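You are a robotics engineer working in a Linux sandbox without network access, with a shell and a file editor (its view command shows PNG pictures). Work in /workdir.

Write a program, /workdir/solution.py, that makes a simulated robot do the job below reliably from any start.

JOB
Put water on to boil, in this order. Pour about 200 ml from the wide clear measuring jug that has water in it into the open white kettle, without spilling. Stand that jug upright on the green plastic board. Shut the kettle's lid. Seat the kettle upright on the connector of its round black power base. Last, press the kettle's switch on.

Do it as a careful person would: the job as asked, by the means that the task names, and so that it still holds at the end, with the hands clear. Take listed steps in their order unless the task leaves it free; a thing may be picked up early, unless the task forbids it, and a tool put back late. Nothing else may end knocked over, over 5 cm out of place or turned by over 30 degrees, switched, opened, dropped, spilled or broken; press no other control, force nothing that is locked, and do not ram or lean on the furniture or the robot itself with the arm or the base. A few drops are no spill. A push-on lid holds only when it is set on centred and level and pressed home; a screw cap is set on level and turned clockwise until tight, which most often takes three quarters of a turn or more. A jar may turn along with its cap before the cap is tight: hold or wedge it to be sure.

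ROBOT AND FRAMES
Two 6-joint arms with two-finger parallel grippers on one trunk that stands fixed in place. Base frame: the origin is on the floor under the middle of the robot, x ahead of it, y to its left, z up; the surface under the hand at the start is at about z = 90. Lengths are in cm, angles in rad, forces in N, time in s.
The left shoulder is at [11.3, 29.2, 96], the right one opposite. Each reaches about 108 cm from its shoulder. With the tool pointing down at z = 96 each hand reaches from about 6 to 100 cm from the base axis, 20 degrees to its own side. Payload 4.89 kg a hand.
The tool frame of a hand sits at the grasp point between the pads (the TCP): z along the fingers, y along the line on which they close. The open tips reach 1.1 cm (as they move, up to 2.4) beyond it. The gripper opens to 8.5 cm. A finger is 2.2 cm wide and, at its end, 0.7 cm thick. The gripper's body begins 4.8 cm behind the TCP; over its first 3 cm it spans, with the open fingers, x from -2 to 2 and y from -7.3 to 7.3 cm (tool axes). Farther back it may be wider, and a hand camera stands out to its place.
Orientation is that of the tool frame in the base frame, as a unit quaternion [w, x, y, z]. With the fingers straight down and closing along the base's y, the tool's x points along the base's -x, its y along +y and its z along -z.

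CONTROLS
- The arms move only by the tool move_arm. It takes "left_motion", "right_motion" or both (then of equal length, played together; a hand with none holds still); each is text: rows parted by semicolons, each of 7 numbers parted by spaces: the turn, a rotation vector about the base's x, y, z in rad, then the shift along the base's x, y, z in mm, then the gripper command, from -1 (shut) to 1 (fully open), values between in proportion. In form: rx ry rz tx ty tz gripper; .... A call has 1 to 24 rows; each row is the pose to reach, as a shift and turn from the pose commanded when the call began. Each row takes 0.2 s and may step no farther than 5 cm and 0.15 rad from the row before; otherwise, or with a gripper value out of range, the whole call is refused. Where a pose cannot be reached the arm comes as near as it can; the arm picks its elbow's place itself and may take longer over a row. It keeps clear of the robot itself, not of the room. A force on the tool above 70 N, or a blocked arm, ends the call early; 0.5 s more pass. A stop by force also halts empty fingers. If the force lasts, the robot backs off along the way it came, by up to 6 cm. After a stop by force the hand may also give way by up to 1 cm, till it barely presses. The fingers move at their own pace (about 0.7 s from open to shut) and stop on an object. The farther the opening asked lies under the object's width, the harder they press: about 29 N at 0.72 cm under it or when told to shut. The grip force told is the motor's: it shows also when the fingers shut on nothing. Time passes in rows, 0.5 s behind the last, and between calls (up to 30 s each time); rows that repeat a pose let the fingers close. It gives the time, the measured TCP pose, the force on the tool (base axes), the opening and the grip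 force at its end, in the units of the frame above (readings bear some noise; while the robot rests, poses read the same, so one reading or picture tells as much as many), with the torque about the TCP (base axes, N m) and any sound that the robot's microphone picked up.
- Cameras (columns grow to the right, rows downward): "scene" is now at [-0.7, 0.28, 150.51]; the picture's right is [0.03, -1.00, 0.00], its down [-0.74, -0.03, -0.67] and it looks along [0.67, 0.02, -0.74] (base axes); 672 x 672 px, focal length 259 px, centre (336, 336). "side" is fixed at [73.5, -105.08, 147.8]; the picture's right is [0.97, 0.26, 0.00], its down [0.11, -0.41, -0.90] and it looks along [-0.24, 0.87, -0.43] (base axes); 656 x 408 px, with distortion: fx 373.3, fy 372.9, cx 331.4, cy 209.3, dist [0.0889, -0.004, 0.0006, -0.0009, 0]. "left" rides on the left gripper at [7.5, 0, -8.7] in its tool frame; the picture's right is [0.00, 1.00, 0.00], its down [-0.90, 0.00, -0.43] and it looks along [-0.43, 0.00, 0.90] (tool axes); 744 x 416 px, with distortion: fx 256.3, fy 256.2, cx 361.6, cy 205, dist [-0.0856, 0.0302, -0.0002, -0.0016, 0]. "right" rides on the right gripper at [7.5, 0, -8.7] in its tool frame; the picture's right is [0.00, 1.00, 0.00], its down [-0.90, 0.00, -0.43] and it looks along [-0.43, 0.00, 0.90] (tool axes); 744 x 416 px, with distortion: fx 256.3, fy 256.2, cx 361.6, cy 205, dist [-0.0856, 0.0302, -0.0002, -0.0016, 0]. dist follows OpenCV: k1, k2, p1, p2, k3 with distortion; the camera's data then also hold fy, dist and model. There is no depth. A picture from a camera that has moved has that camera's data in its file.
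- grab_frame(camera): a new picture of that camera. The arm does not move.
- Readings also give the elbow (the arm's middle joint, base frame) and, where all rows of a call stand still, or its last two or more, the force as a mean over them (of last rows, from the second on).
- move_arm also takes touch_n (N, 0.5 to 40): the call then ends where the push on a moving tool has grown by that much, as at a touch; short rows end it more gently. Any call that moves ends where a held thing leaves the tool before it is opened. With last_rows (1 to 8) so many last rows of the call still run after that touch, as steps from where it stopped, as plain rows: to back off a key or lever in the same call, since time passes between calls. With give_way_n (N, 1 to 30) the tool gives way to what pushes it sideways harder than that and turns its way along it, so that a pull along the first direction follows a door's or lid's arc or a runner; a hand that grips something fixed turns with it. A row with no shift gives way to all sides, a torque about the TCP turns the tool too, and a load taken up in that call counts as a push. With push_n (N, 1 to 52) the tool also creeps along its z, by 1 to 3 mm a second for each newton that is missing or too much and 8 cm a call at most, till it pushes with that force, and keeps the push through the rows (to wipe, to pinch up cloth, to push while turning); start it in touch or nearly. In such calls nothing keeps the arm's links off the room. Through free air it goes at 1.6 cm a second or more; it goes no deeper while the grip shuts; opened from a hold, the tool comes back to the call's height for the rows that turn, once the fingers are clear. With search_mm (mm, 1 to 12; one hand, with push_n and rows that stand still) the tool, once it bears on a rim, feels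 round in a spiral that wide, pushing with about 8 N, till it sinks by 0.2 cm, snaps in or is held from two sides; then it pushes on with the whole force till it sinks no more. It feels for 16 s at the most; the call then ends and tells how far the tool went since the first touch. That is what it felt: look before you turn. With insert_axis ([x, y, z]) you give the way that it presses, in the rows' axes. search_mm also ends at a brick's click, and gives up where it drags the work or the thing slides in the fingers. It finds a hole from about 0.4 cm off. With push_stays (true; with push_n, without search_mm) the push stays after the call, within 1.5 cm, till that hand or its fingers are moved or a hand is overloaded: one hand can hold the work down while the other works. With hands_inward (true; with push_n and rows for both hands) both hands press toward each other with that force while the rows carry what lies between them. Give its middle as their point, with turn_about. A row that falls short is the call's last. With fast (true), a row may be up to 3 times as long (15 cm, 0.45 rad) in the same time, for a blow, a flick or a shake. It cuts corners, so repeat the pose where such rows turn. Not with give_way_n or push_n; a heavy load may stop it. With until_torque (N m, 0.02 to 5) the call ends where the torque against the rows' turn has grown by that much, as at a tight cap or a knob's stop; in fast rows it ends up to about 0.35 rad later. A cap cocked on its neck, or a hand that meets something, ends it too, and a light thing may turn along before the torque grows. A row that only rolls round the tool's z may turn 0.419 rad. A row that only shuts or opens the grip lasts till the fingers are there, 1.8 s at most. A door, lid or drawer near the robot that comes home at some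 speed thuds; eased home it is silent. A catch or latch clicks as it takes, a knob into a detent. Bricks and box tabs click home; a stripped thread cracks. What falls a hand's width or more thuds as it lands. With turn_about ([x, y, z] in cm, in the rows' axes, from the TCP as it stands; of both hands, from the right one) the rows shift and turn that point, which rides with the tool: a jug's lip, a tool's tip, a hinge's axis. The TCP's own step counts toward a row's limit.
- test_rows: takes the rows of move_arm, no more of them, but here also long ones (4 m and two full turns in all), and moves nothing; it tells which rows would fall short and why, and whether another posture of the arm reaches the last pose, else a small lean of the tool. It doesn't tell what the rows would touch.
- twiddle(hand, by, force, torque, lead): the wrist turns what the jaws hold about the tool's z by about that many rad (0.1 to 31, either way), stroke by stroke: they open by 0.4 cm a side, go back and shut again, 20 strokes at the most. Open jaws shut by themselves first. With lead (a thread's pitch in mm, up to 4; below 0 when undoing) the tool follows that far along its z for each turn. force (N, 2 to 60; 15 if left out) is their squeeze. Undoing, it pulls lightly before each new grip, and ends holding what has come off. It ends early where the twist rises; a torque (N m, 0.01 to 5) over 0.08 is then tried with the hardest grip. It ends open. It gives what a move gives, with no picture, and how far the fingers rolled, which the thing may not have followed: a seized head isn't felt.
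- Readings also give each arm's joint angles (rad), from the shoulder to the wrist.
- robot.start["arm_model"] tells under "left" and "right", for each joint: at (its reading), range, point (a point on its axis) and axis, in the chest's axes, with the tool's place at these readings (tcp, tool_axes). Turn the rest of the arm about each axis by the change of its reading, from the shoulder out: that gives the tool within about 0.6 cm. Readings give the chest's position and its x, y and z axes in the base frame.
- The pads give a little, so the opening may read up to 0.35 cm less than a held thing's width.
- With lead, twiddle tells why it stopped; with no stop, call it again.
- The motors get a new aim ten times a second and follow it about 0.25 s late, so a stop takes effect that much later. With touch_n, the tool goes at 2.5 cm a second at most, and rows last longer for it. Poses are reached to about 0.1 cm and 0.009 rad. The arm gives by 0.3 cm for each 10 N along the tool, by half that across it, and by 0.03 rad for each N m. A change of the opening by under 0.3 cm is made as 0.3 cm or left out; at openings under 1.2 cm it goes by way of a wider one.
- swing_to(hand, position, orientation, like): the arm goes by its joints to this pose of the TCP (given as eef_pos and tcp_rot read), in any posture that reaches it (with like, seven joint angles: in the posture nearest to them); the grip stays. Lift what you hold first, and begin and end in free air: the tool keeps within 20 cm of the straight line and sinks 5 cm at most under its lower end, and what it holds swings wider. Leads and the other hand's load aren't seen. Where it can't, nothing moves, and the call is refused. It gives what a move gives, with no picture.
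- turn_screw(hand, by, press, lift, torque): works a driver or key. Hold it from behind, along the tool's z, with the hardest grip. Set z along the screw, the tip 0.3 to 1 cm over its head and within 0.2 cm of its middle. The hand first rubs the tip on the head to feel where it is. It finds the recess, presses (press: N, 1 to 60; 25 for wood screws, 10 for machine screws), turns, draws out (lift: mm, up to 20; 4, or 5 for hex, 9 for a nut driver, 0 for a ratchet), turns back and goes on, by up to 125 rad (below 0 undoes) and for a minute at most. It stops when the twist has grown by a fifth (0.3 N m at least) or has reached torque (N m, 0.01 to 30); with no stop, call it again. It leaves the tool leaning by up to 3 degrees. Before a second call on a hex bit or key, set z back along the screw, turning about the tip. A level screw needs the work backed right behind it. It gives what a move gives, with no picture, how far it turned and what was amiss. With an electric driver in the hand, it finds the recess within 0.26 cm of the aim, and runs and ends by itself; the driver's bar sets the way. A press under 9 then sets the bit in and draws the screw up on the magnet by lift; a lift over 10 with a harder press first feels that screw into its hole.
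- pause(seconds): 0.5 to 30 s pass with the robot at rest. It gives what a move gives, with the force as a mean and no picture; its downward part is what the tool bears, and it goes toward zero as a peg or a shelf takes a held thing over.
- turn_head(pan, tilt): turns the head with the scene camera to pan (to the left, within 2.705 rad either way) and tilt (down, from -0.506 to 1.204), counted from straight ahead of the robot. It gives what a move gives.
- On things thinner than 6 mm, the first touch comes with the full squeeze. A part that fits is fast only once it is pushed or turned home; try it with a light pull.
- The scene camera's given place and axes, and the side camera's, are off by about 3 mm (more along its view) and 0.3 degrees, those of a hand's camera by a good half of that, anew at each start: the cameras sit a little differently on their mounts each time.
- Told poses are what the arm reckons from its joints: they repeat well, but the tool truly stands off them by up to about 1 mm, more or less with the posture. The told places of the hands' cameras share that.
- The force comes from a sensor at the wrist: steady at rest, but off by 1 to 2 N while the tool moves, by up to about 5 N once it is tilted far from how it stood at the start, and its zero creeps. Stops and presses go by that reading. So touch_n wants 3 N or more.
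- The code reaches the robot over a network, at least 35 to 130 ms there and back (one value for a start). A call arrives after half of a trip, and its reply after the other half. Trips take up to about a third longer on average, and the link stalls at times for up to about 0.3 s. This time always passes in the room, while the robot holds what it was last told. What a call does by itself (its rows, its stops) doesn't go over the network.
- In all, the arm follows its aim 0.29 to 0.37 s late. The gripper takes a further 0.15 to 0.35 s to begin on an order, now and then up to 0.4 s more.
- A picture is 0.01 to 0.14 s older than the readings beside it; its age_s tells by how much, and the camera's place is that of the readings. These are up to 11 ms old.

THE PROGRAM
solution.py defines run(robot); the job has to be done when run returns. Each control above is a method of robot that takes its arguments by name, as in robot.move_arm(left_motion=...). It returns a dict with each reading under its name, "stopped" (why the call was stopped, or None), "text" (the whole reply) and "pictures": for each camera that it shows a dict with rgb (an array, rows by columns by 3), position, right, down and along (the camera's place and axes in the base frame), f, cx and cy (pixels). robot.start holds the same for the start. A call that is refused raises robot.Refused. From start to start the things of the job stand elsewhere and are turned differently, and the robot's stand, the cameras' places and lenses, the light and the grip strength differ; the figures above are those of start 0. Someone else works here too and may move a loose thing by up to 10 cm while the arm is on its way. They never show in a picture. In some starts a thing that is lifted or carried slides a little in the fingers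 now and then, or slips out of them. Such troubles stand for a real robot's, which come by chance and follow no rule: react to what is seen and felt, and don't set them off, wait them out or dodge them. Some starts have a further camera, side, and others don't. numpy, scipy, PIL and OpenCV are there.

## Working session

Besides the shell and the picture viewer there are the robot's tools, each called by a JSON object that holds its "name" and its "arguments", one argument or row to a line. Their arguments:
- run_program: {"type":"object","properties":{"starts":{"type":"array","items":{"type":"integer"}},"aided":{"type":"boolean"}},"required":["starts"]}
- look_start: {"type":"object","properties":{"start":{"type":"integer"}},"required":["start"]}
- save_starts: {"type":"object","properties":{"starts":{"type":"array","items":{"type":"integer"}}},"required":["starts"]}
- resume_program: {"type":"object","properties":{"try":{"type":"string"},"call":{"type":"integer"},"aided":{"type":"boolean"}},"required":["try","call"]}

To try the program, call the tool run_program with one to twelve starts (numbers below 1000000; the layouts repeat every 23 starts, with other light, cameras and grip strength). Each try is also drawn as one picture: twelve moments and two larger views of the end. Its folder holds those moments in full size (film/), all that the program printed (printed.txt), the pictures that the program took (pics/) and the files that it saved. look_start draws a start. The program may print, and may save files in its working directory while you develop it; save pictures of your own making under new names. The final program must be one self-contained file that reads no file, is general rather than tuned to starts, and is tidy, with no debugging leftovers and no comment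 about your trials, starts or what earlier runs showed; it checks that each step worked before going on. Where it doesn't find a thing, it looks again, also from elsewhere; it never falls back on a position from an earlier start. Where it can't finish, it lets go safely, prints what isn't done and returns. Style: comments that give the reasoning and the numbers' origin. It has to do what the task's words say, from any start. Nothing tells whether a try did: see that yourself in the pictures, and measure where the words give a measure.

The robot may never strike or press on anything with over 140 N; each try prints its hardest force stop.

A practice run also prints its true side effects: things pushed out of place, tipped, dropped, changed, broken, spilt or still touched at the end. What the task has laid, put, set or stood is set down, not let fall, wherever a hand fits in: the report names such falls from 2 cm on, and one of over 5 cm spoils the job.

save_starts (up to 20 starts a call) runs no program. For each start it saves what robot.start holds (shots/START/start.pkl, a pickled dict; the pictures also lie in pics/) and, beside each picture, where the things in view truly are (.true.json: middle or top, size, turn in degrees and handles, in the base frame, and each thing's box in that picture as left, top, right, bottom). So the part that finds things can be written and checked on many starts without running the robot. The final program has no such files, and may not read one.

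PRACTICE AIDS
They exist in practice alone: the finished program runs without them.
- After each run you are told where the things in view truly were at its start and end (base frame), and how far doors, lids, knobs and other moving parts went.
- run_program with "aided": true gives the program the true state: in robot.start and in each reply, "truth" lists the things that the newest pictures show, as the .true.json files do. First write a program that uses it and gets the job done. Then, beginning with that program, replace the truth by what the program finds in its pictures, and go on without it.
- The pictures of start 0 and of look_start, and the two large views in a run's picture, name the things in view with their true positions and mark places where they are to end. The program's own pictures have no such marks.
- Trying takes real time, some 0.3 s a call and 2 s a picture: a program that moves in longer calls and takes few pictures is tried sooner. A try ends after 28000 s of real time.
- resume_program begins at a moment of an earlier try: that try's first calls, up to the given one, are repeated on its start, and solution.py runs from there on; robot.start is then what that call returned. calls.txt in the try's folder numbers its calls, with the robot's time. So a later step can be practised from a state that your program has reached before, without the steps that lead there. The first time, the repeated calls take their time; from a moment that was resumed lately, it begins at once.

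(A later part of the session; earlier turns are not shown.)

View /workdir/viz/m1.png

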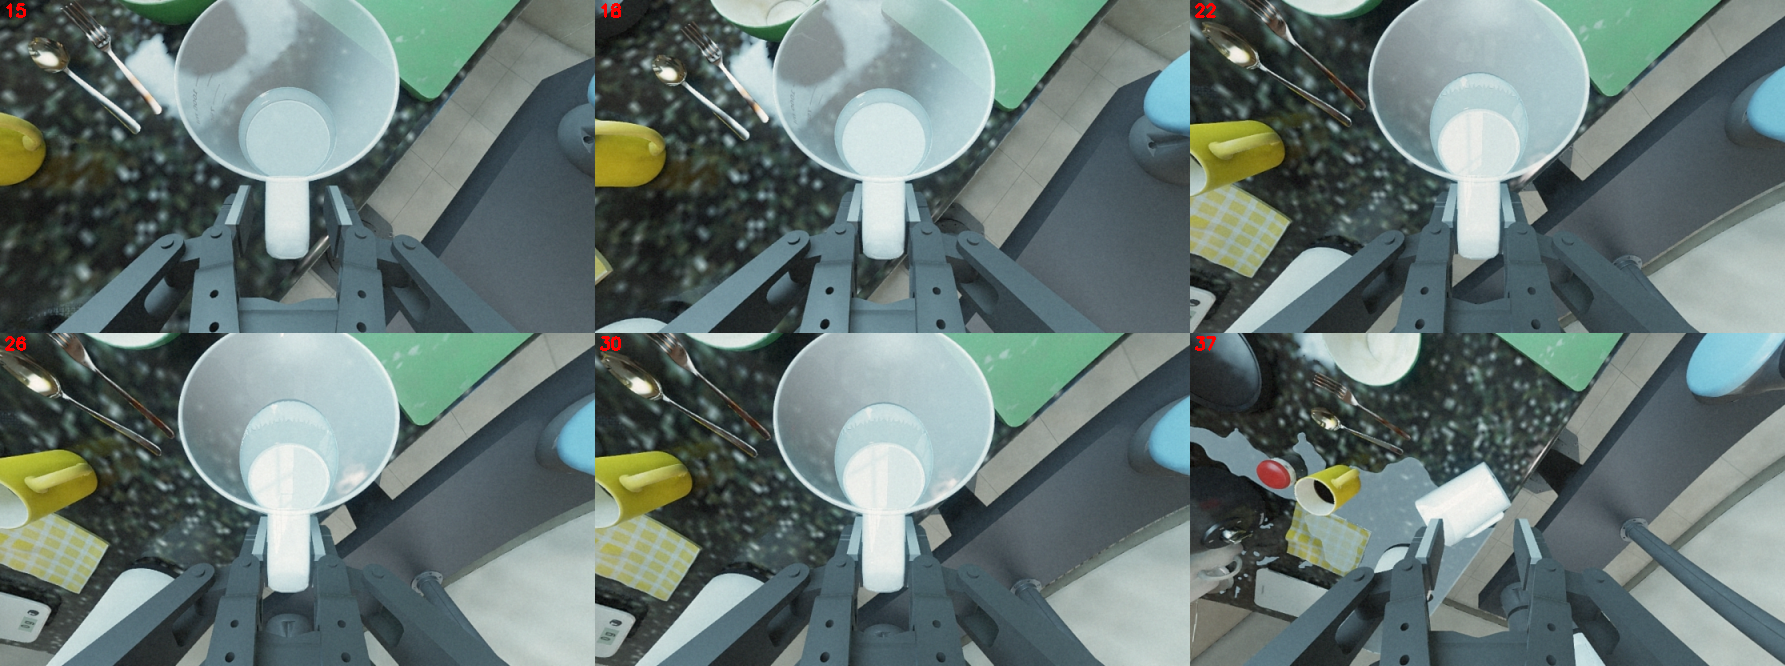

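```bash
cd /workdir; ls; ls runs; wc -l src/*.py; cat src/a_geometry.py src/b_arm.py
```

```text
__pycache__
build.sh
dev.py
devjob.py
devlib.py
exp_scale.py
job.py
pics
runs
shots
solution.py
src
src_old
start0
tools
viz
003_start0
004_start0
005_start6
006_start0
007_start0
008_start0
009_start0
010_start0
010_start1
010_start2
010_start3
011_start3
012_start3
013_start3
014_start3
015_start3
016_start0
016_start13
016_start6
017_start11
017_start13
017_start14
017_start28
018_start13
019_start13
020_start0
020_start11
020_start13
020_start6
021_start10
021_start15
021_start16
021_start17
021_start18
021_start19
021_start20
021_start21
021_start22
021_start25
021_start4
021_start9
  138 src/a_geometry.py
  243 src/b_arm.py
   56 src/c_things.py
  299 src/d_vision.py
  226 src/e_plans.py
   56 src/f_water.py
  342 src/g_job.py
  224 src/h_steps.py
 1584 total
import itertools
from dataclasses import dataclass
from functools import partial

import cv2
import numpy as np
from scipy.spatial.transform import Rotation

rad = np.radians
UP = np.array([0.0, 0.0, 1.0])
COUNTER = 90.0  # height of the counter top


class Unfinished(Exception):
    """A step cannot be done; the message says why."""


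class Upset(Unfinished):
    """Something has moved or slipped; the step can begin again from a new look."""


# ---------------------------------------------------------------- poses
# A pose is a 4 x 4 matrix in the base frame (cm); a path is a stack of poses.

def unit(v):
    return v / np.linalg.norm(v, axis=-1, keepdims=True)


def heading(yaw):
    return np.stack([np.cos(yaw), np.sin(yaw), np.zeros_like(yaw, float)], -1)


def wrap(angle):
    return (angle + np.pi) % (2 * np.pi) - np.pi


def pose(at=(0, 0, 0), turn=(0, 0, 0)):
    """The pose at a point, turned by a rotation vector."""
    T = np.eye(4)
    T[:3, :3] = Rotation.from_rotvec(np.array(turn, float)).as_matrix()
    T[:3, 3] = at
    return T


def upright(at, yaw):
    return pose(at, (0, 0, yaw))


def leaning(at, yaw, tilt):
    """An upright pose tipped toward its -x; arrays give a path."""
    angles = np.stack(np.broadcast_arrays(yaw, -np.asarray(tilt)), -1)
    T = np.tile(np.eye(4), (*angles.shape[:-1], 1, 1))
    T[..., :3, :3], T[..., :3, 3] = Rotation.from_euler("ZY", angles).as_matrix(), at
    return T


def yaw_of(T):
    return np.arctan2(T[1, 0], T[0, 0])


def tilt_of(T):
    return np.arccos(np.clip(T[2, 2], -1, 1))


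def shifted(T, by):
    return pose(by) @ T


def backed(T, by):
    """The tool pose drawn back along its fingers."""
    return T @ pose((0, 0, -by))


def placed(T, points):
    """Points given in the frame T (a pose or a path), in the base frame."""
    return np.asarray(points, float) @ np.swapaxes(T[..., :3, :3], -1, -2) + T[..., None, :3, 3]


def point(T, p):
    return T[:3, :3] @ np.asarray(p, float) + T[:3, 3]


def tool_pose(at, yaw, pitch, roll=0.0):
    """Fingers heading along yaw, pitched down; at roll 0 they close level, the camera on top."""
    h = heading(yaw)
    z = h * np.cos(pitch) - UP * np.sin(pitch)
    x = h * np.sin(pitch) + UP * np.cos(pitch)
    T = pose(at)
    T[:3, :3] = np.c_[x, np.cross(z, x), z]
    return T @ pose(turn=(0, 0, roll))


def turn_between(A, B):
    return Rotation.from_matrix(B[..., :3, :3] @ np.swapaxes(A[..., :3, :3], -1, -2)).as_rotvec()


def gap(A, B):
    """Distance and angle between two poses."""
    return (np.linalg.norm(B[..., :3, 3] - A[..., :3, 3], axis=-1),
            np.linalg.norm(turn_between(A, B), axis=-1))


def within(A, B, distance, degrees):
    apart, angle = gap(A, B)
    return apart < distance and angle < rad(degrees)


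def blend(A, B, share):
    """The pose this far from A to B; an array of shares gives a path."""
    share = np.asarray(share)[..., None]
    T = A + share[..., None] * (B - A)
    T[..., :3, :3] = Rotation.from_rotvec(share * turn_between(A, B)).as_matrix() @ A[:3, :3]
    return T


def pivoted(pivot, angle, shift=(0, 0, 0)):
    """A turn about the y axis through a point, then a shift."""
    return pose(pivot + shift, (0, angle, 0)) @ pose(-pivot)


def line(*poses):
    """The straight path through these poses, in steps fine enough to check for collisions."""
    path = [poses[:1]]
    for A, B in itertools.pairwise(poses):
        distance, angle = gap(A, B)
        path.append(blend(A, B, np.linspace(0, 1, int(max(distance / 2.5, angle / 0.1)) + 2)[1:]))
    return np.concatenate(path)


def ring(radius, z, n, start=0.0, end=2 * np.pi):
    return radius * heading(start + (np.arange(n) + 0.5) * (end - start) / n) + z * UP


def balls(a, b, radius, n):
    """A rod from a to b as n balls: rows of x, y, z, radius."""
    return np.c_[np.linspace(a, b, n), np.full(n, radius)]


# ---------------------------------------------------------------- the arms
# Link lengths and joint ranges are those of robot.start["arm_model"]. The formulas are for the right
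# arm; the left one is its mirror image. Only the posture of the start (elbow up, wrist bent down) is
# used, so that move_arm can play every path and the links go where they were planned to go.
ARM_FOOT = np.array([6.0, -42.0, 96.0])
UPPER_ARM, FOREARM, WRIST_OFFSET, WRIST_LINK, HAND = 42.5, 39.2, 13.4, 10.0, 24.2
# The ranges less a margin; the elbow stays bent and the wrist away from its two singular positions.
JOINT_LOW = np.array([-2.0, -1.55, 0.25, -1.08, 0.35, -3.0])
JOINT_HIGH = np.array([2.0, 1.85, 2.72, 4.69, 2.75, 3.0])
MIRROR = {"right": np.eye(4), "left": np.diag([1.0, -1.0, 1.0, 1.0])}

# The hand camera in the tool frame: columns are the picture's right, its down and the line of sight.
CAMERA = np.array([[0, -0.9029, -0.4297, 7.5], [1, 0, 0, 0], [0, -0.4297, 0.9029, -8.7], [0, 0, 0, 1.0]])


def forward(hand, q):
    """Tool poses for rows of joint angles, and the links as balls (upper arm first)."""
    u = heading(q[:, 0])
    v = np.cross(UP, u)

    def lean(angle):
        return UP * np.cos(angle)[:, None] + u * np.sin(angle)[:, None]

    pitch = q[:, 1] + q[:, 2] - q[:, 3]
    link = lean(pitch + np.pi / 2)
    elbow = ARM_FOOT + UPPER_ARM * lean(q[:, 1])
    wrist = elbow + FOREARM * lean(q[:, 1] + q[:, 2])
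    z = v * np.cos(q[:, 4:5]) - lean(pitch) * np.sin(q[:, 4:5])
    x = -link * np.cos(q[:, 5:6]) - np.cross(z, link) * np.sin(q[:, 5:6])
    T = np.tile(np.eye(4), (len(q), 1, 1))
    T[:, :3] = np.stack([x, np.cross(z, x), z, wrist + WRIST_OFFSET * v + WRIST_LINK * link + HAND * z], -1)
    # The upper arm runs 13.8 cm beside the plane of the forearm; radii as the pictures show them.
    rods = [(ARM_FOOT + 4 * v, ARM_FOOT + 16 * v, 6.3, 3), (ARM_FOOT + 13.8 * v, elbow + 13.8 * v, 5.7, 9),
            (elbow + 2 * v, elbow + 15 * v, 6.0, 3), (elbow + 0.7 * v, wrist + 0.7 * v, 4.5, 9),
            (wrist - 1.3 * v, wrist + WRIST_OFFSET * v, 4.4, 4),
            (wrist + WRIST_OFFSET * v - link, wrist + WRIST_OFFSET * v + WRIST_LINK * link, 4.4, 3)]
    centres = np.concatenate([np.linspace(a, b, n, axis=1) for a, b, _, n in rods], 1)
    radii = np.concatenate([np.full(n, r) for _, _, r, n in rods])
    return MIRROR[hand] @ T @ MIRROR[hand], centres @ MIRROR[hand][:3, :3], radii


def inverse(hand, path):
    """Joint angles along a path, or None if the arm cannot follow it without a jump."""
    T = MIRROR[hand] @ np.reshape(path, (-1, 4, 4)) @ MIRROR[hand]
    x, z = T[:, :3, 0], T[:, :3, 2]
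    w = T[:, :3, 3] - HAND * z - ARM_FOOT
    with np.errstate(invalid="ignore", divide="ignore"):
        pan = np.arctan2(w[:, 1], w[:, 0]) - np.arcsin(WRIST_OFFSET / np.hypot(w[:, 0], w[:, 1]))
        u = heading(pan)
        bend = np.arccos((z * np.cross(UP, u)).sum(1))
        pitch = np.arctan2(-(z * u).sum(1), -z[:, 2])
        link = u * np.cos(pitch)[:, None] - UP * np.sin(pitch)[:, None]
        w = w - WRIST_LINK * link
        out, up = (w * u).sum(1), w[:, 2]
        elbow = np.arccos((out ** 2 + up ** 2 - UPPER_ARM ** 2 - FOREARM ** 2) / (2 * UPPER_ARM * FOREARM))
        lift = np.arctan2(out, up) - np.arctan2(FOREARM * np.sin(elbow), UPPER_ARM + FOREARM * np.cos(elbow))
        roll = np.arctan2(-(x * np.cross(z, link)).sum(1), -(x * link).sum(1))
        q = np.c_[pan, lift, elbow, wrap(lift + elbow - pitch - 1.8) + 1.8, bend, roll]
        smooth = (np.abs(np.diff(q, axis=0)) < 0.45).all()
        return q if smooth and (q > JOINT_LOW).all() and (q < JOINT_HIGH).all() else None


def hand_balls(opening):
    """The hand in the tool frame: its body, the camera on its stalk, the knuckles, and last the fingers."""
    knuckle = 3.9 + 0.13 * opening
    fingers = [[0, side * (opening / 2 + out), z, r] for side in (-1, 1)
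               for out, z, r in ((0.4, 1.2, 1.2), (0.5, -0.6, 1.3), (1.7, -3.0, 1.8))]
    return np.vstack([balls((0, 0, -26.2), (0, 0, -9.2), 4.5, 6), balls((8.3, -2, -10.3), (8.3, 2, -10.3), 2.5, 2),
                      balls((0, -knuckle, -7.5), (0, knuckle, -7.5), 2.6, 2), fingers])


def arm_balls(hand, q, opening):
    """The whole arm as balls along rows of joint angles: centres and radii."""
    T, centres, radii = forward(hand, q)
    tool = hand_balls(opening)
    return np.concatenate([centres, placed(T, tool[:, :3])], 1), np.r_[radii, tool[:, 3]]


def camera_pose(eye, target, yaw):
    """The tool pose that puts the camera at eye, the picture's top toward yaw. The target is to show
    a little above the picture's middle, since the fingers are in its lower half."""
    along = unit(target - eye)
    down = -unit(heading(yaw) - along * (along @ heading(yaw)))
    T = pose(eye)
    T[:3, :3] = np.c_[np.cross(down, along), down, along]
    T = T @ pose(turn=(-0.15, 0, 0)) @ np.linalg.inv(CAMERA)
    T[:3, :3] = Rotation.from_matrix(T[:3, :3]).as_matrix()
    return T


# ---------------------------------------------------------------- obstacles
# An obstacle is a function that gives the distance of points from it (below zero inside).

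def box(low, high, frame=np.eye(4)):
    middle, half, back = np.add(high, low) / 2, np.subtract(high, low) / 2, np.linalg.inv(frame)

    def distance(p):
        d = np.abs(p @ back[:3, :3].T + back[:3, 3] - middle) - half
        return np.linalg.norm(np.maximum(d, 0), axis=-1) + np.minimum(d.max(-1), 0)
    return distance


def cone(frame, foot_radius, top_radius, height):
    def distance(p):
        d = (p - frame[:3, 3]) @ frame[:3, :3]
        out = np.hypot(d[..., 0], d[..., 1]) - np.interp(d[..., 2], (0, height), (foot_radius, top_radius))
        over = np.abs(d[..., 2] - height / 2) - height / 2
        return np.hypot(np.maximum(out, 0), np.maximum(over, 0)) + np.minimum(np.maximum(out, over), 0)
    return distance


def cluster(centres, radii):
    def distance(p):
        squares = (p ** 2).sum(-1)[..., None] - 2 * p @ centres.T + (centres ** 2).sum(-1)
        return (np.sqrt(np.maximum(squares, 0)) - radii).min(-1)
    return distance


def clearance(obstacles, centres, radii):
    return min(((distance(centres) - radii).min() for distance in obstacles), default=np.inf)


def arm_clearance(hand, q, opening, obstacles, touched=()):
    """Least distance of the arm from the obstacles and from itself; the fingers may meet `touched`."""
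    centres, radii = arm_balls(hand, q, opening)
    tool, fingers = len(hand_balls(0)), 6

    def between(a, b):
        return (np.linalg.norm(centres[:, a, None] - centres[:, None, b], axis=-1)
                - radii[a, None] - radii[b]).min()

    # The first four balls are the shoulder, which stays where it is; the forearm ends with the 24th.
    return min(clearance(obstacles, centres[:, 4:], radii[4:]),
               clearance(touched, centres[:, 4:-fingers], radii[4:-fingers]),
               between(slice(-tool, None), slice(0, 24)) + 0.5, between(slice(24, -tool), slice(0, 12)) + 0.5)


def effort(turns):
    """What turns of the joints cost; the last ones move little mass, so they count for less."""
    return np.abs(turns * np.array([1, 1, 1, 0.7, 0.5, 0.3])).max(-1).sum()


def joint_line(*stations):
    return np.vstack([np.linspace(a, b, int(np.abs(b - a).max() / 0.05) + 2)
                      for a, b in zip(stations, stations[1:])])


def plan_way(hand, start, goal, opening, obstacles):
    """Joint angles of a free way between two postures: straight, else over a way point; or None."""
    ends = min(arm_clearance(hand, q[None], opening, obstacles) for q in (start, goal))
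    lifted = []
    for q in (start, goal):
        T = forward(hand, q[None])[0][0]
        away = [shifted(T, (-back, 0, up)) for up, back in ((8, 0), (16, 0), (16, 8), (26, 8), (6, 12), (10, 22))]
        away.append(backed(T, 14))
        lifted.append([[]] + [[h[0]] for h in map(partial(inverse, hand), away) if h is not None])
    ways = [[start, *a, *b, goal] for a in lifted[0] for b in lifted[1]]
    dice = np.random.default_rng(0)
    for spread in np.linspace(0.1, 0.7, 400):
        via = np.clip((start + goal) / 2 + dice.normal(0, spread, 6), JOINT_LOW + 0.05, JOINT_HIGH - 0.05)
        a, b = (options[dice.integers(len(options))] for options in lifted)
        ways.append([start, *a, via, *b, goal])
    ways.sort(key=lambda way: effort(np.diff(way, axis=0)) + 0.1 * len(way))
    for needed, way in itertools.product((2.5, 1.2), ways):
        q = joint_line(*way)
        if all(arm_clearance(hand, part, opening, obstacles) >= min(needed, ends - 0.3) for part in (q[::6], q)):
            return q
    return None


class Link:
    """The calls to the robot, with the latest readings and what was heard."""

    def __init__(self, robot):
        self.robot, self.reply, self.clicks = robot, dict(robot.start), 0

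    def call(self, name, **arguments):
        try:
            reply = getattr(self.robot, name)(**arguments)
        except self.robot.Refused as refusal:
            raise Unfinished(f"the robot refused {name}: {refusal}") from refusal
        self.reply.update(reply)
        self.clicks += sum(text.count("click") for text in reply["text"].splitlines() if text.startswith("heard"))
        return reply


class Arm:
    """One arm: plays paths and keeps the latest readings."""

    def __init__(self, link, hand):
        self.link, self.hand = link, hand
        self.opening = min(self.read("gripper_width"), 8.5)

    def read(self, name):
        return self.link.reply[f"{self.hand}_{name}"]

    @property
    def pose(self):
        w, x, y, z = self.read("tcp_rot")
        return pose(self.read("eef_pos"), Rotation.from_quat([x, y, z, w]).as_rotvec())

    @property
    def joints(self):
        return np.delete(self.read("joint angles"), 2)  # the third of the seven readings is a blank

    def body(self):
        centres, radii = arm_balls(self.hand, self.joints[None], self.read("gripper_width"))
        return centres[0], radii

    def play(self, rows, **options):
        """One call of move_arm; rows are (turn, shift) from where the tool stands."""
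        grip = self.opening / 4.25 - 1
        text = "; ".join(" ".join(f"{x:.5f}" for x in (*turn, *(10 * np.asarray(shift)), grip))
                         for turn, shift in rows)
        return self.link.call("move_arm", **{f"{self.hand}_motion": text}, **options)

    def grip(self, opening):
        self.opening = opening
        self.play([((0, 0, 0), (0, 0, 0))])
        return self.read("gripper_width")

    def follow(self, path, step=4.0, turn=0.13, **options):
        """Play a path at up to `step` cm and `turn` rad a row. False if the arm stopped short of its end."""
        distance, angle = gap(path[:-1], path[1:])
        progress = np.r_[0, np.cumsum(np.maximum(distance / step, angle / turn) + 1e-9)]
        # The arm rests between calls, so each call speeds up and slows down over two rows.
        for start, end in itertools.pairwise(np.linspace(0, progress[-1], int(progress[-1] / 21.9) + 2)):
            n = max(int(np.ceil(end - start)) + 2, 3)
            speed = np.minimum(np.minimum(np.arange(1, n + 1), np.arange(n, 0, -1)), 3)
            marks = np.interp(start + (end - start) * np.cumsum(speed) / speed.sum(),
                              progress, np.arange(len(path)))
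            here = self.pose
            poses = [blend(path[int(m)], path[min(int(m) + 1, len(path) - 1)], m % 1) for m in marks]
            reply = self.play([(turn_between(here, T), T[:3, 3] - here[:3, 3]) for T in poses], **options)
            distance, angle = gap(self.pose, poses[-1])
            if reply["stopped"] or distance > 0.6 or angle > 0.04:
                return False
        return True

    def go(self, *poses, **options):
        return self.follow(line(self.pose, *poses), **options)
```

```bash
cd /workdir; cat src/c_things.py src/e_plans.py
```

```text
# ---------------------------------------------------------------- the things
# Shapes were measured in close pictures taken from known camera poses. A thing's frame has its origin
# under its axis, x toward its handle and z up; so both vessels pour toward -x.
JUG_HEIGHT, JUG_RADIUS, JUG_FOOT, JUG_LIP = 14.45, 6.0, 5.03, np.array([-7.1, 0.0, 14.45])
KETTLE_HEIGHT, KETTLE_RADIUS, KETTLE_FOOT = 19.6, 6.0, 7.88
HINGE, LID_OPEN = np.array([6.05, 0.0, 19.8]), rad(82)
SWITCH_YAW = rad(-60)  # the switch is a lever at the foot, this far round from the handle
SWITCH = 11.3 * heading(SWITCH_YAW) + 2.6 * UP
BASE_RADIUS, BASE_HEIGHT, BASE_DISH, BASE_SEAT = 9.0, 2.25, 7.85, 1.6  # a dish with a sloping rim
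BOARD_SIZE = np.array([38.0, 26.0, 1.1])

# A carried vessel as balls: rings round its body, then its spout, its handle and so on.
JUG_BALLS = np.vstack([
    *(np.c_[ring(r, z, 14), np.full(14, 0.5)] for r, z in ((4.6, 0.4), (4.9, 5), (5.2, 9.5), (5.6, 14))),
    balls((-5.2, 0, 11.5), (-6.6, 0, 14.1), 0.5, 3), balls((9.5, 0, 4), (9.5, 0, 13), 1.2, 4)])
KETTLE_BALLS = np.vstack([
    *(np.c_[ring(r, z, 16), np.full(16, 0.6)] for r, z in ((7.1, 0.6), (6.7, 7), (6.1, 13), (5.4, 19.5))),
    balls((-7.4, 0, 19), (0, 0, 22), 0.8, 2), balls((8.5, 0, 3.9), (11.8, 0, 5), 1.3, 3),
    balls((12.3, 0, 7), (12.1, 0, 17), 1.3, 4), [[*(SWITCH - 0.4 * UP), 1.3]]])


def jug_obstacles(jug):
    return [cone(jug, JUG_FOOT, JUG_RADIUS, JUG_HEIGHT), box((-7, -1.2, 2.8), (10.4, 1.2, 14), jug)]


def lid_pose(kettle, angle):
    """The frame in the middle of the lid's underside."""
    return kettle @ pose(HINGE, (0, angle, 0)) @ pose((-HINGE[0], 0, 0))


def kettle_obstacles(kettle, lid_angle):
    lid = lid_pose(kettle, lid_angle)
    return [cone(kettle, KETTLE_FOOT + 0.1, KETTLE_RADIUS, KETTLE_HEIGHT),
            cone(lid @ pose((0, 0, -0.7)), 6.1, 6.1, 1.7), cone(lid, 2, 2, 2.9),
            box((-8, -1.5, 17), (0, 1.5, 19.6), kettle), box((0, -1.2, 2.7), (13.6, 1.2, 19.2), kettle),
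            box((0, -1.5, 0), (12.8, 1.5, 3), kettle @ upright((0, 0, 0), SWITCH_YAW))]


def kitchen_obstacles(corner):
    """The room, measured from the counter's back left corner, and the robot's own trunk."""
    blocks = [
        ((-77, -300, -90), (0, 0, 0)),  # counter
        ((-48, -300, 0), (-35.8, 0, 9.8)), ((-48, -300, 0), (-28, 0, 2.4)),  # the row of mugs and cutlery
        ((-36, -300, 0), (-31, -83, 8)), ((-33, -300, 0), (-22, -90, 8)),  # crockery and food behind it
        ((-22, -300, 0), (0, -93, 30)),  # pitcher and bottles
        ((-28, -42, 0), (0, 0, 40)),  # paper towels and the like in the corner
        ((-28.5, -46, 4), (-17, -42, 12)), ((-18.3, -54.4, 21), (-15.7, -42, 37)),  # the blender's dial and handle
        ((-33.5, -60, 51.3), (0, 0, 200)), ((-37.5, -38, 54), (0, -22, 90)),  # wall cupboard, its handles
        ((0, -300, -90), (50, 100, 200)),  # wall
        ((-60, -300, 0), (0, -150, 38))]  # sink, tap and drying rack
    return [box(low, high, pose(corner)) for low, high in blocks] + [
        cone(pose(corner + (-17, -42.2, 0)), 8.6, 7.4, 39),  # blender
        cone(pose(corner + (-29, -58.2, 0)), 3.2, 3.2, 5),  # timer
        box((-30, -55, 0), (22, 55, 81)), cone(pose((-9, 0, 0)), 3, 3, 150), box((-13, -9, 148), (4, 9, 165))]


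# ---------------------------------------------------------------- plans
APPROACH = 9.0  # the fingers come in straight from this far
OPENING = 4.5  # leaves a good centimetre on each side of a handle
LIFT = 3.0
STEEPEST = rad(84)  # at this tilt the jug is all but empty
SAFE = 0.7  # the least clearance: what the arm's model and a sighting may be off together


def handle_grip(wall, z, pitch, roll):
    """The top bar of a handle between the pads, the finger tips against the wall below it.

    The tips then bear the weight's turning moment, which the pads' friction alone would not hold.
    Nearly shut, they reach 2.3 cm beyond the TCP, and their corners lie 1.1 cm to its side.
    """
    return tool_pose((wall + 2.3 * np.cos(pitch) + 1.1 * np.sin(pitch), 0, z), np.pi, pitch, roll)


@dataclass(eq=False)
class Thing:
    name: str
    outline: callable
    find: callable
    channel: callable
    top: float  # the height at which the cameras aim


@dataclass(eq=False)
class Vessel(Thing):
    balls: np.ndarray
    bar: float  # the handle's width as the gripper reads it
    lean: float  # its tilt while it is carried
    grips: list  # the best first


# Tipped by 30 degrees the jug hangs right under the hand, and the hand points nearly straight down, so it
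# can turn the jug anywhere. Only from some 700 ml on would that spill.
JUG = Vessel("the jug", jug_outline, find_vessel, brightness, 12, JUG_BALLS, 2.15, rad(30),
             [handle_grip(5.65, 12.6, rad(pitch), 0) for pitch in (55, 65, 45, 75)])
# The steeper the fingers, the better they hold the kettle's 12 N; the flatter, the farther the arm reaches.
# The camera goes under the hand, where it shows the kettle's foot and stays clear of the cupboard.
KETTLE = Vessel("the kettle", kettle_outline, find_vessel, brightness, 15, KETTLE_BALLS, 2.3, 0.0,
                [handle_grip(5.85, 16.15, rad(pitch), np.pi) for pitch in (73, 76, 70, 80, 67, 63, 59)])
BOARD = Thing("the board", board_outline, find_board, greenness, 0)
BASE = Thing("the power base", base_outline, find_base, brightness, 2)


def room_for(hand, path, opening, obstacles, touched=()):
    """The arm's clearance along a path of the tool; far below zero if it cannot follow the path."""
    q = inverse(hand, path)
    return -99 if q is None else arm_clearance(hand, q, opening, obstacles, touched)


def room_to_take(hand, at, grip, obstacles):
    """Clearance for coming in and lifting; the same holds for setting down and drawing back."""
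    tool = at @ grip
    return room_for(hand, line(backed(tool, APPROACH), tool, shifted(tool, LIFT * UP)), OPENING, obstacles)


def room_to_carry(hand, vessel, path, grip, obstacles):
    room = room_for(hand, path @ grip, vessel.bar, obstacles)
    return room if room < -9 else min(room, clearance(obstacles, placed(path, vessel.balls[:, :3]), vessel.balls[:, 3]))


def tracks(a, b, height, bypass):
    """Corner points of ways from a to b at a height: straight, round the point `bypass`, or by the front."""
    def raised(*points):
        return np.array([a, *((x, y, height) for x, y, _ in points), b])

    yield raised(a, b)
    if bypass is not None:
        first, last = (np.arctan2(*(p - bypass)[1::-1]) for p in (a, b))
        short = wrap(last - first)
        for sweep, radius in itertools.product((short, short - 2 * np.pi * np.sign(short)), (18, 24)):
            yield raised(*(bypass + radius * heading(first + sweep * np.linspace(0.2, 0.9, 6))))
    elif abs(a[0] - b[0]) > 15:
        # The gap at the wall is entered and left by the front, on a slope, to stay under the cupboard.
        for short, side in itertools.product((5, 12), (0, 8)):
            lane = np.array([(min(28, abs(a[0] - b[0])), side, 0), (short, side / 2, 0)])
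            yield raised(a, *(b - lane)) if b[0] > a[0] else raised(*(a - lane[::-1]), b)


def routes(start, goal, lean, bypass):
    """Paths of a held vessel between two poses, turning either way: (cost, path), the cheapest first."""
    # Tipping about the middle of the foot lowers its edge, 5 cm out; the vessel rises by as much.
    a, b = (T[:3, 3] + 5 * max(np.sin(lean) - np.sin(tilt_of(T)), 0) * UP for T in (start, goal))
    options = [(0, np.array([a, b]))]
    # The mugs are up to 9.8 cm high. The lower way leaves little room for a slide, so it costs more.
    for dearer, height in ((0, 14.5), (20, 11.5)):
        options += [(dearer, track) for track in tracks(a, b, COUNTER + height + 5 * np.sin(lean), bypass)]
    turn = wrap(yaw_of(goal) - yaw_of(start))
    found = [(0, line(start, goal))] if within(start, goal, 12, 35) else []
    for (dearer, track), sweep in itertools.product(options, (turn, turn - 2 * np.pi * np.sign(turn))):
        marks = np.r_[0, np.cumsum(np.linalg.norm(np.diff(track, axis=0), axis=1) + 1e-6)]
        share = np.linspace(0, 1, int(max(marks[-1] / 2.5, abs(sweep) / 0.1)) + 2)
        at = np.transpose([np.interp(share * marks[-1], marks, axis) for axis in track.T])
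        # What slips beyond the counter's front edge, near x = 35, would fall to the floor.
        cost = dearer + marks[-1] + 10 * abs(sweep) + 4 * max(0, 39 - track[:, 0].min())
        found.append((cost, leaning(at, yaw_of(start) + share * sweep, lean)))
    return sorted(found, key=lambda route: route[0])


def tightness(room):
    """What little clearance costs, in centimetres of detour."""
    return 10 * max(0, 2.5 - room) + 100 * max(0, 1.3 - room)


def best_route(hand, vessel, start, goal, grip, obstacles, bypass=None):
    """The cheapest route with room enough: (cost, path), or None."""
    best = None
    # After a slide the start itself may be tight; then the route must only not be tighter.
    needed = np.clip(room_to_carry(hand, vessel, start[None], grip, obstacles) - 0.2, -3, SAFE)
    for cost, path in routes(start, goal, vessel.lean, bypass):
        if best and cost > best[0] - 15:
            break
        if inverse(hand, path @ grip) is not None:
            path = np.concatenate([line(start, path[0])[:-1], path, line(path[-1], goal)[1:]])
            room = room_to_carry(hand, vessel, path, grip, obstacles)
            if room >= needed and (not best or cost + tightness(room) < best[0]):
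                best = cost + tightness(room), path
    return best


def pour_path(kettle, yaw, tilts, wet):
    """Jug poses for these tilts. From the tilt `wet` on, the lip stays over the kettle's mouth.

    The stream leaves the lip forward by about 1.5 cm, so the lip stands that far short of the middle.
    Below `wet` the jug draws back, as its body would else swing down into the kettle.
    """
    dry = np.maximum(0, 1 - tilts / wet)[:, None]
    # The jug's underside falls away from the lip, and has to pass over the kettle's spout.
    height = 2.2 + np.maximum(0, 5.0 / np.tan(np.maximum(tilts, wet)) - 0.8)[:, None]
    lip = kettle[:3, 3] + (1.5 + 14 * dry) * heading(yaw) + (KETTLE_HEIGHT + height + 2 * dry) * UP
    return leaning(lip, yaw, tilts) @ pose(-JUG_LIP)


def cheapest(options):
    return min(options, key=lambda option: option[0], default=None)


def plan_pour(hand, start, grip, kettle, wet, obstacles):
    """The cheapest way to bring the held jug to the kettle and pour: (cost, yaw, route), or None."""
    found = []
    # The open lid stands at the handle's side, so the jug comes from the side of the spout.
    for yaw in yaw_of(kettle) + np.pi + rad(np.arange(-44, 45, 11)):
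        pour = pour_path(kettle, yaw, np.linspace(JUG.lean, STEEPEST, 15), wet)
        room = room_to_carry(hand, JUG, pour, grip, obstacles)
        route = room >= SAFE and best_route(hand, JUG, start, pour[0], grip, obstacles, kettle[:3, 3])
        if route:
            found.append((route[0] + tightness(room) + 100, yaw, route[1]))  # pouring counts as a metre's way
    return cheapest(found)


def plan_set_down(hand, vessel, start, grip, goals, obstacles, bypass=None, usable=None):
    """The cheapest route to just over one of the goals (cost, pose): (cost, goal, route), or None."""
    best = None
    bounds = [cost + np.linalg.norm((goal - start)[:2, 3]) + 10 * abs(wrap(yaw_of(goal) - yaw_of(start)))
              for cost, goal in goals]
    for k in np.argsort(bounds):
        cost, goal = goals[k]
        if best and bounds[k] > best[0] - 30:
            break
        room = room_to_take(hand, goal, grip, obstacles)
        route = room >= SAFE and best_route(hand, vessel, start, shifted(goal, LIFT * UP), grip, obstacles, bypass)
        if route:
            cost += route[0] + tightness(room)
            if (not best or cost < best[0]) and (not usable or usable(goal)):
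                best = cost, goal, route[1]
    return best


def board_spots(board):
    """Places for the jug: the board's middle, or along it, yet short of the grip hole at one end."""
    return [(5 * abs(along), upright(point(board, (along, 0, 0)), yaw))
            for along in (0, -4, 4, -8, 8) for yaw in rad(np.arange(0, 360, 15))]


def base_spots(base):
    """The kettle on its base, with both its handle and its switch turned toward the robot."""
    return [upright(point(base, BASE_SEAT * UP), rad(yaw)) for yaw in (200, 190, 210, 180, 220, 170, 230)]


def counter_spots(corner, near):
    """Places in the counter's free front strip, for setting a vessel down on the way."""
    return [(abs(aside), upright((corner[0] - 64, near[1, 3] + aside, COUNTER), yaw))
            for aside in (0, -7, 7, -14, 14, -28, 28, 42) for yaw in rad(np.arange(0, 360, 30))
            if near[1, 3] + aside < corner[1] - 15]


def fingertip_paths(tips, facing, pitches):
    """Tool paths that lead the lowest corner of the shut fingers along these points; the plainest first."""
    paths = []
    for turn, pitch, roll in itertools.product((0, 20, -30, 40, 60, -60, 80), pitches, (180, 0, 90, -90, 135, -135)):
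        tool = tool_pose((0, 0, 0), facing + rad(turn), rad(pitch), rad(roll))
        # Together the tips measure 2.2 by 1.4 cm, and end 2.4 cm beyond the TCP.
        corner = point(tool, (*np.clip(-4 * tool[2, :2], -1, 1) * (1.0, 0.6), 2.4))
        paths.append(line(*(shifted(tool, tip - corner) for tip in tips)))
    return paths


def lid_paths(kettle):
    """From behind the open lid, along the arc of a point between its knob and its edge, till it falls."""
    tips = [point(kettle @ pose(HINGE, (0, angle, 0)), (-9.1, 0, 0)) for angle in rad([114, 90, 75, 60])]
    return fingertip_paths([tips[0] + 5 * UP, *tips], yaw_of(kettle) + np.pi, (80, 60))


def lid_pressing_paths(kettle):
    """Down on the shut lid, beside its knob."""
    tip = point(kettle, (-2.6, 2.6, KETTLE_HEIGHT))
    return fingertip_paths([tip + 6 * UP, tip], yaw_of(kettle) + np.pi, (85, 70))


def switch_paths(kettle):
    """Down on the switch and through its travel. The fingers slant in, since the kettle is right behind it."""
    tip, yaw = point(kettle, SWITCH), yaw_of(kettle) + SWITCH_YAW
    return fingertip_paths([tip + 4 * UP + heading(yaw), tip + 1.5 * UP, tip - 2.2 * UP], yaw + np.pi, (70, 60, 80, 50))


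def views(hand, target, distance, elevations):
    """Joint angles from which the hand's camera looks at a point, with the camera's places."""
    for elevation, azimuth, roll in itertools.product(rad(elevations), rad(np.arange(0, 360, 30)), (0, np.pi)):
        eye = target + distance * (np.cos(elevation) * heading(azimuth) + np.sin(elevation) * UP)
        q = inverse(hand, camera_pose(eye, target, azimuth + roll))
        if q is not None:
            yield q[0], eye
```

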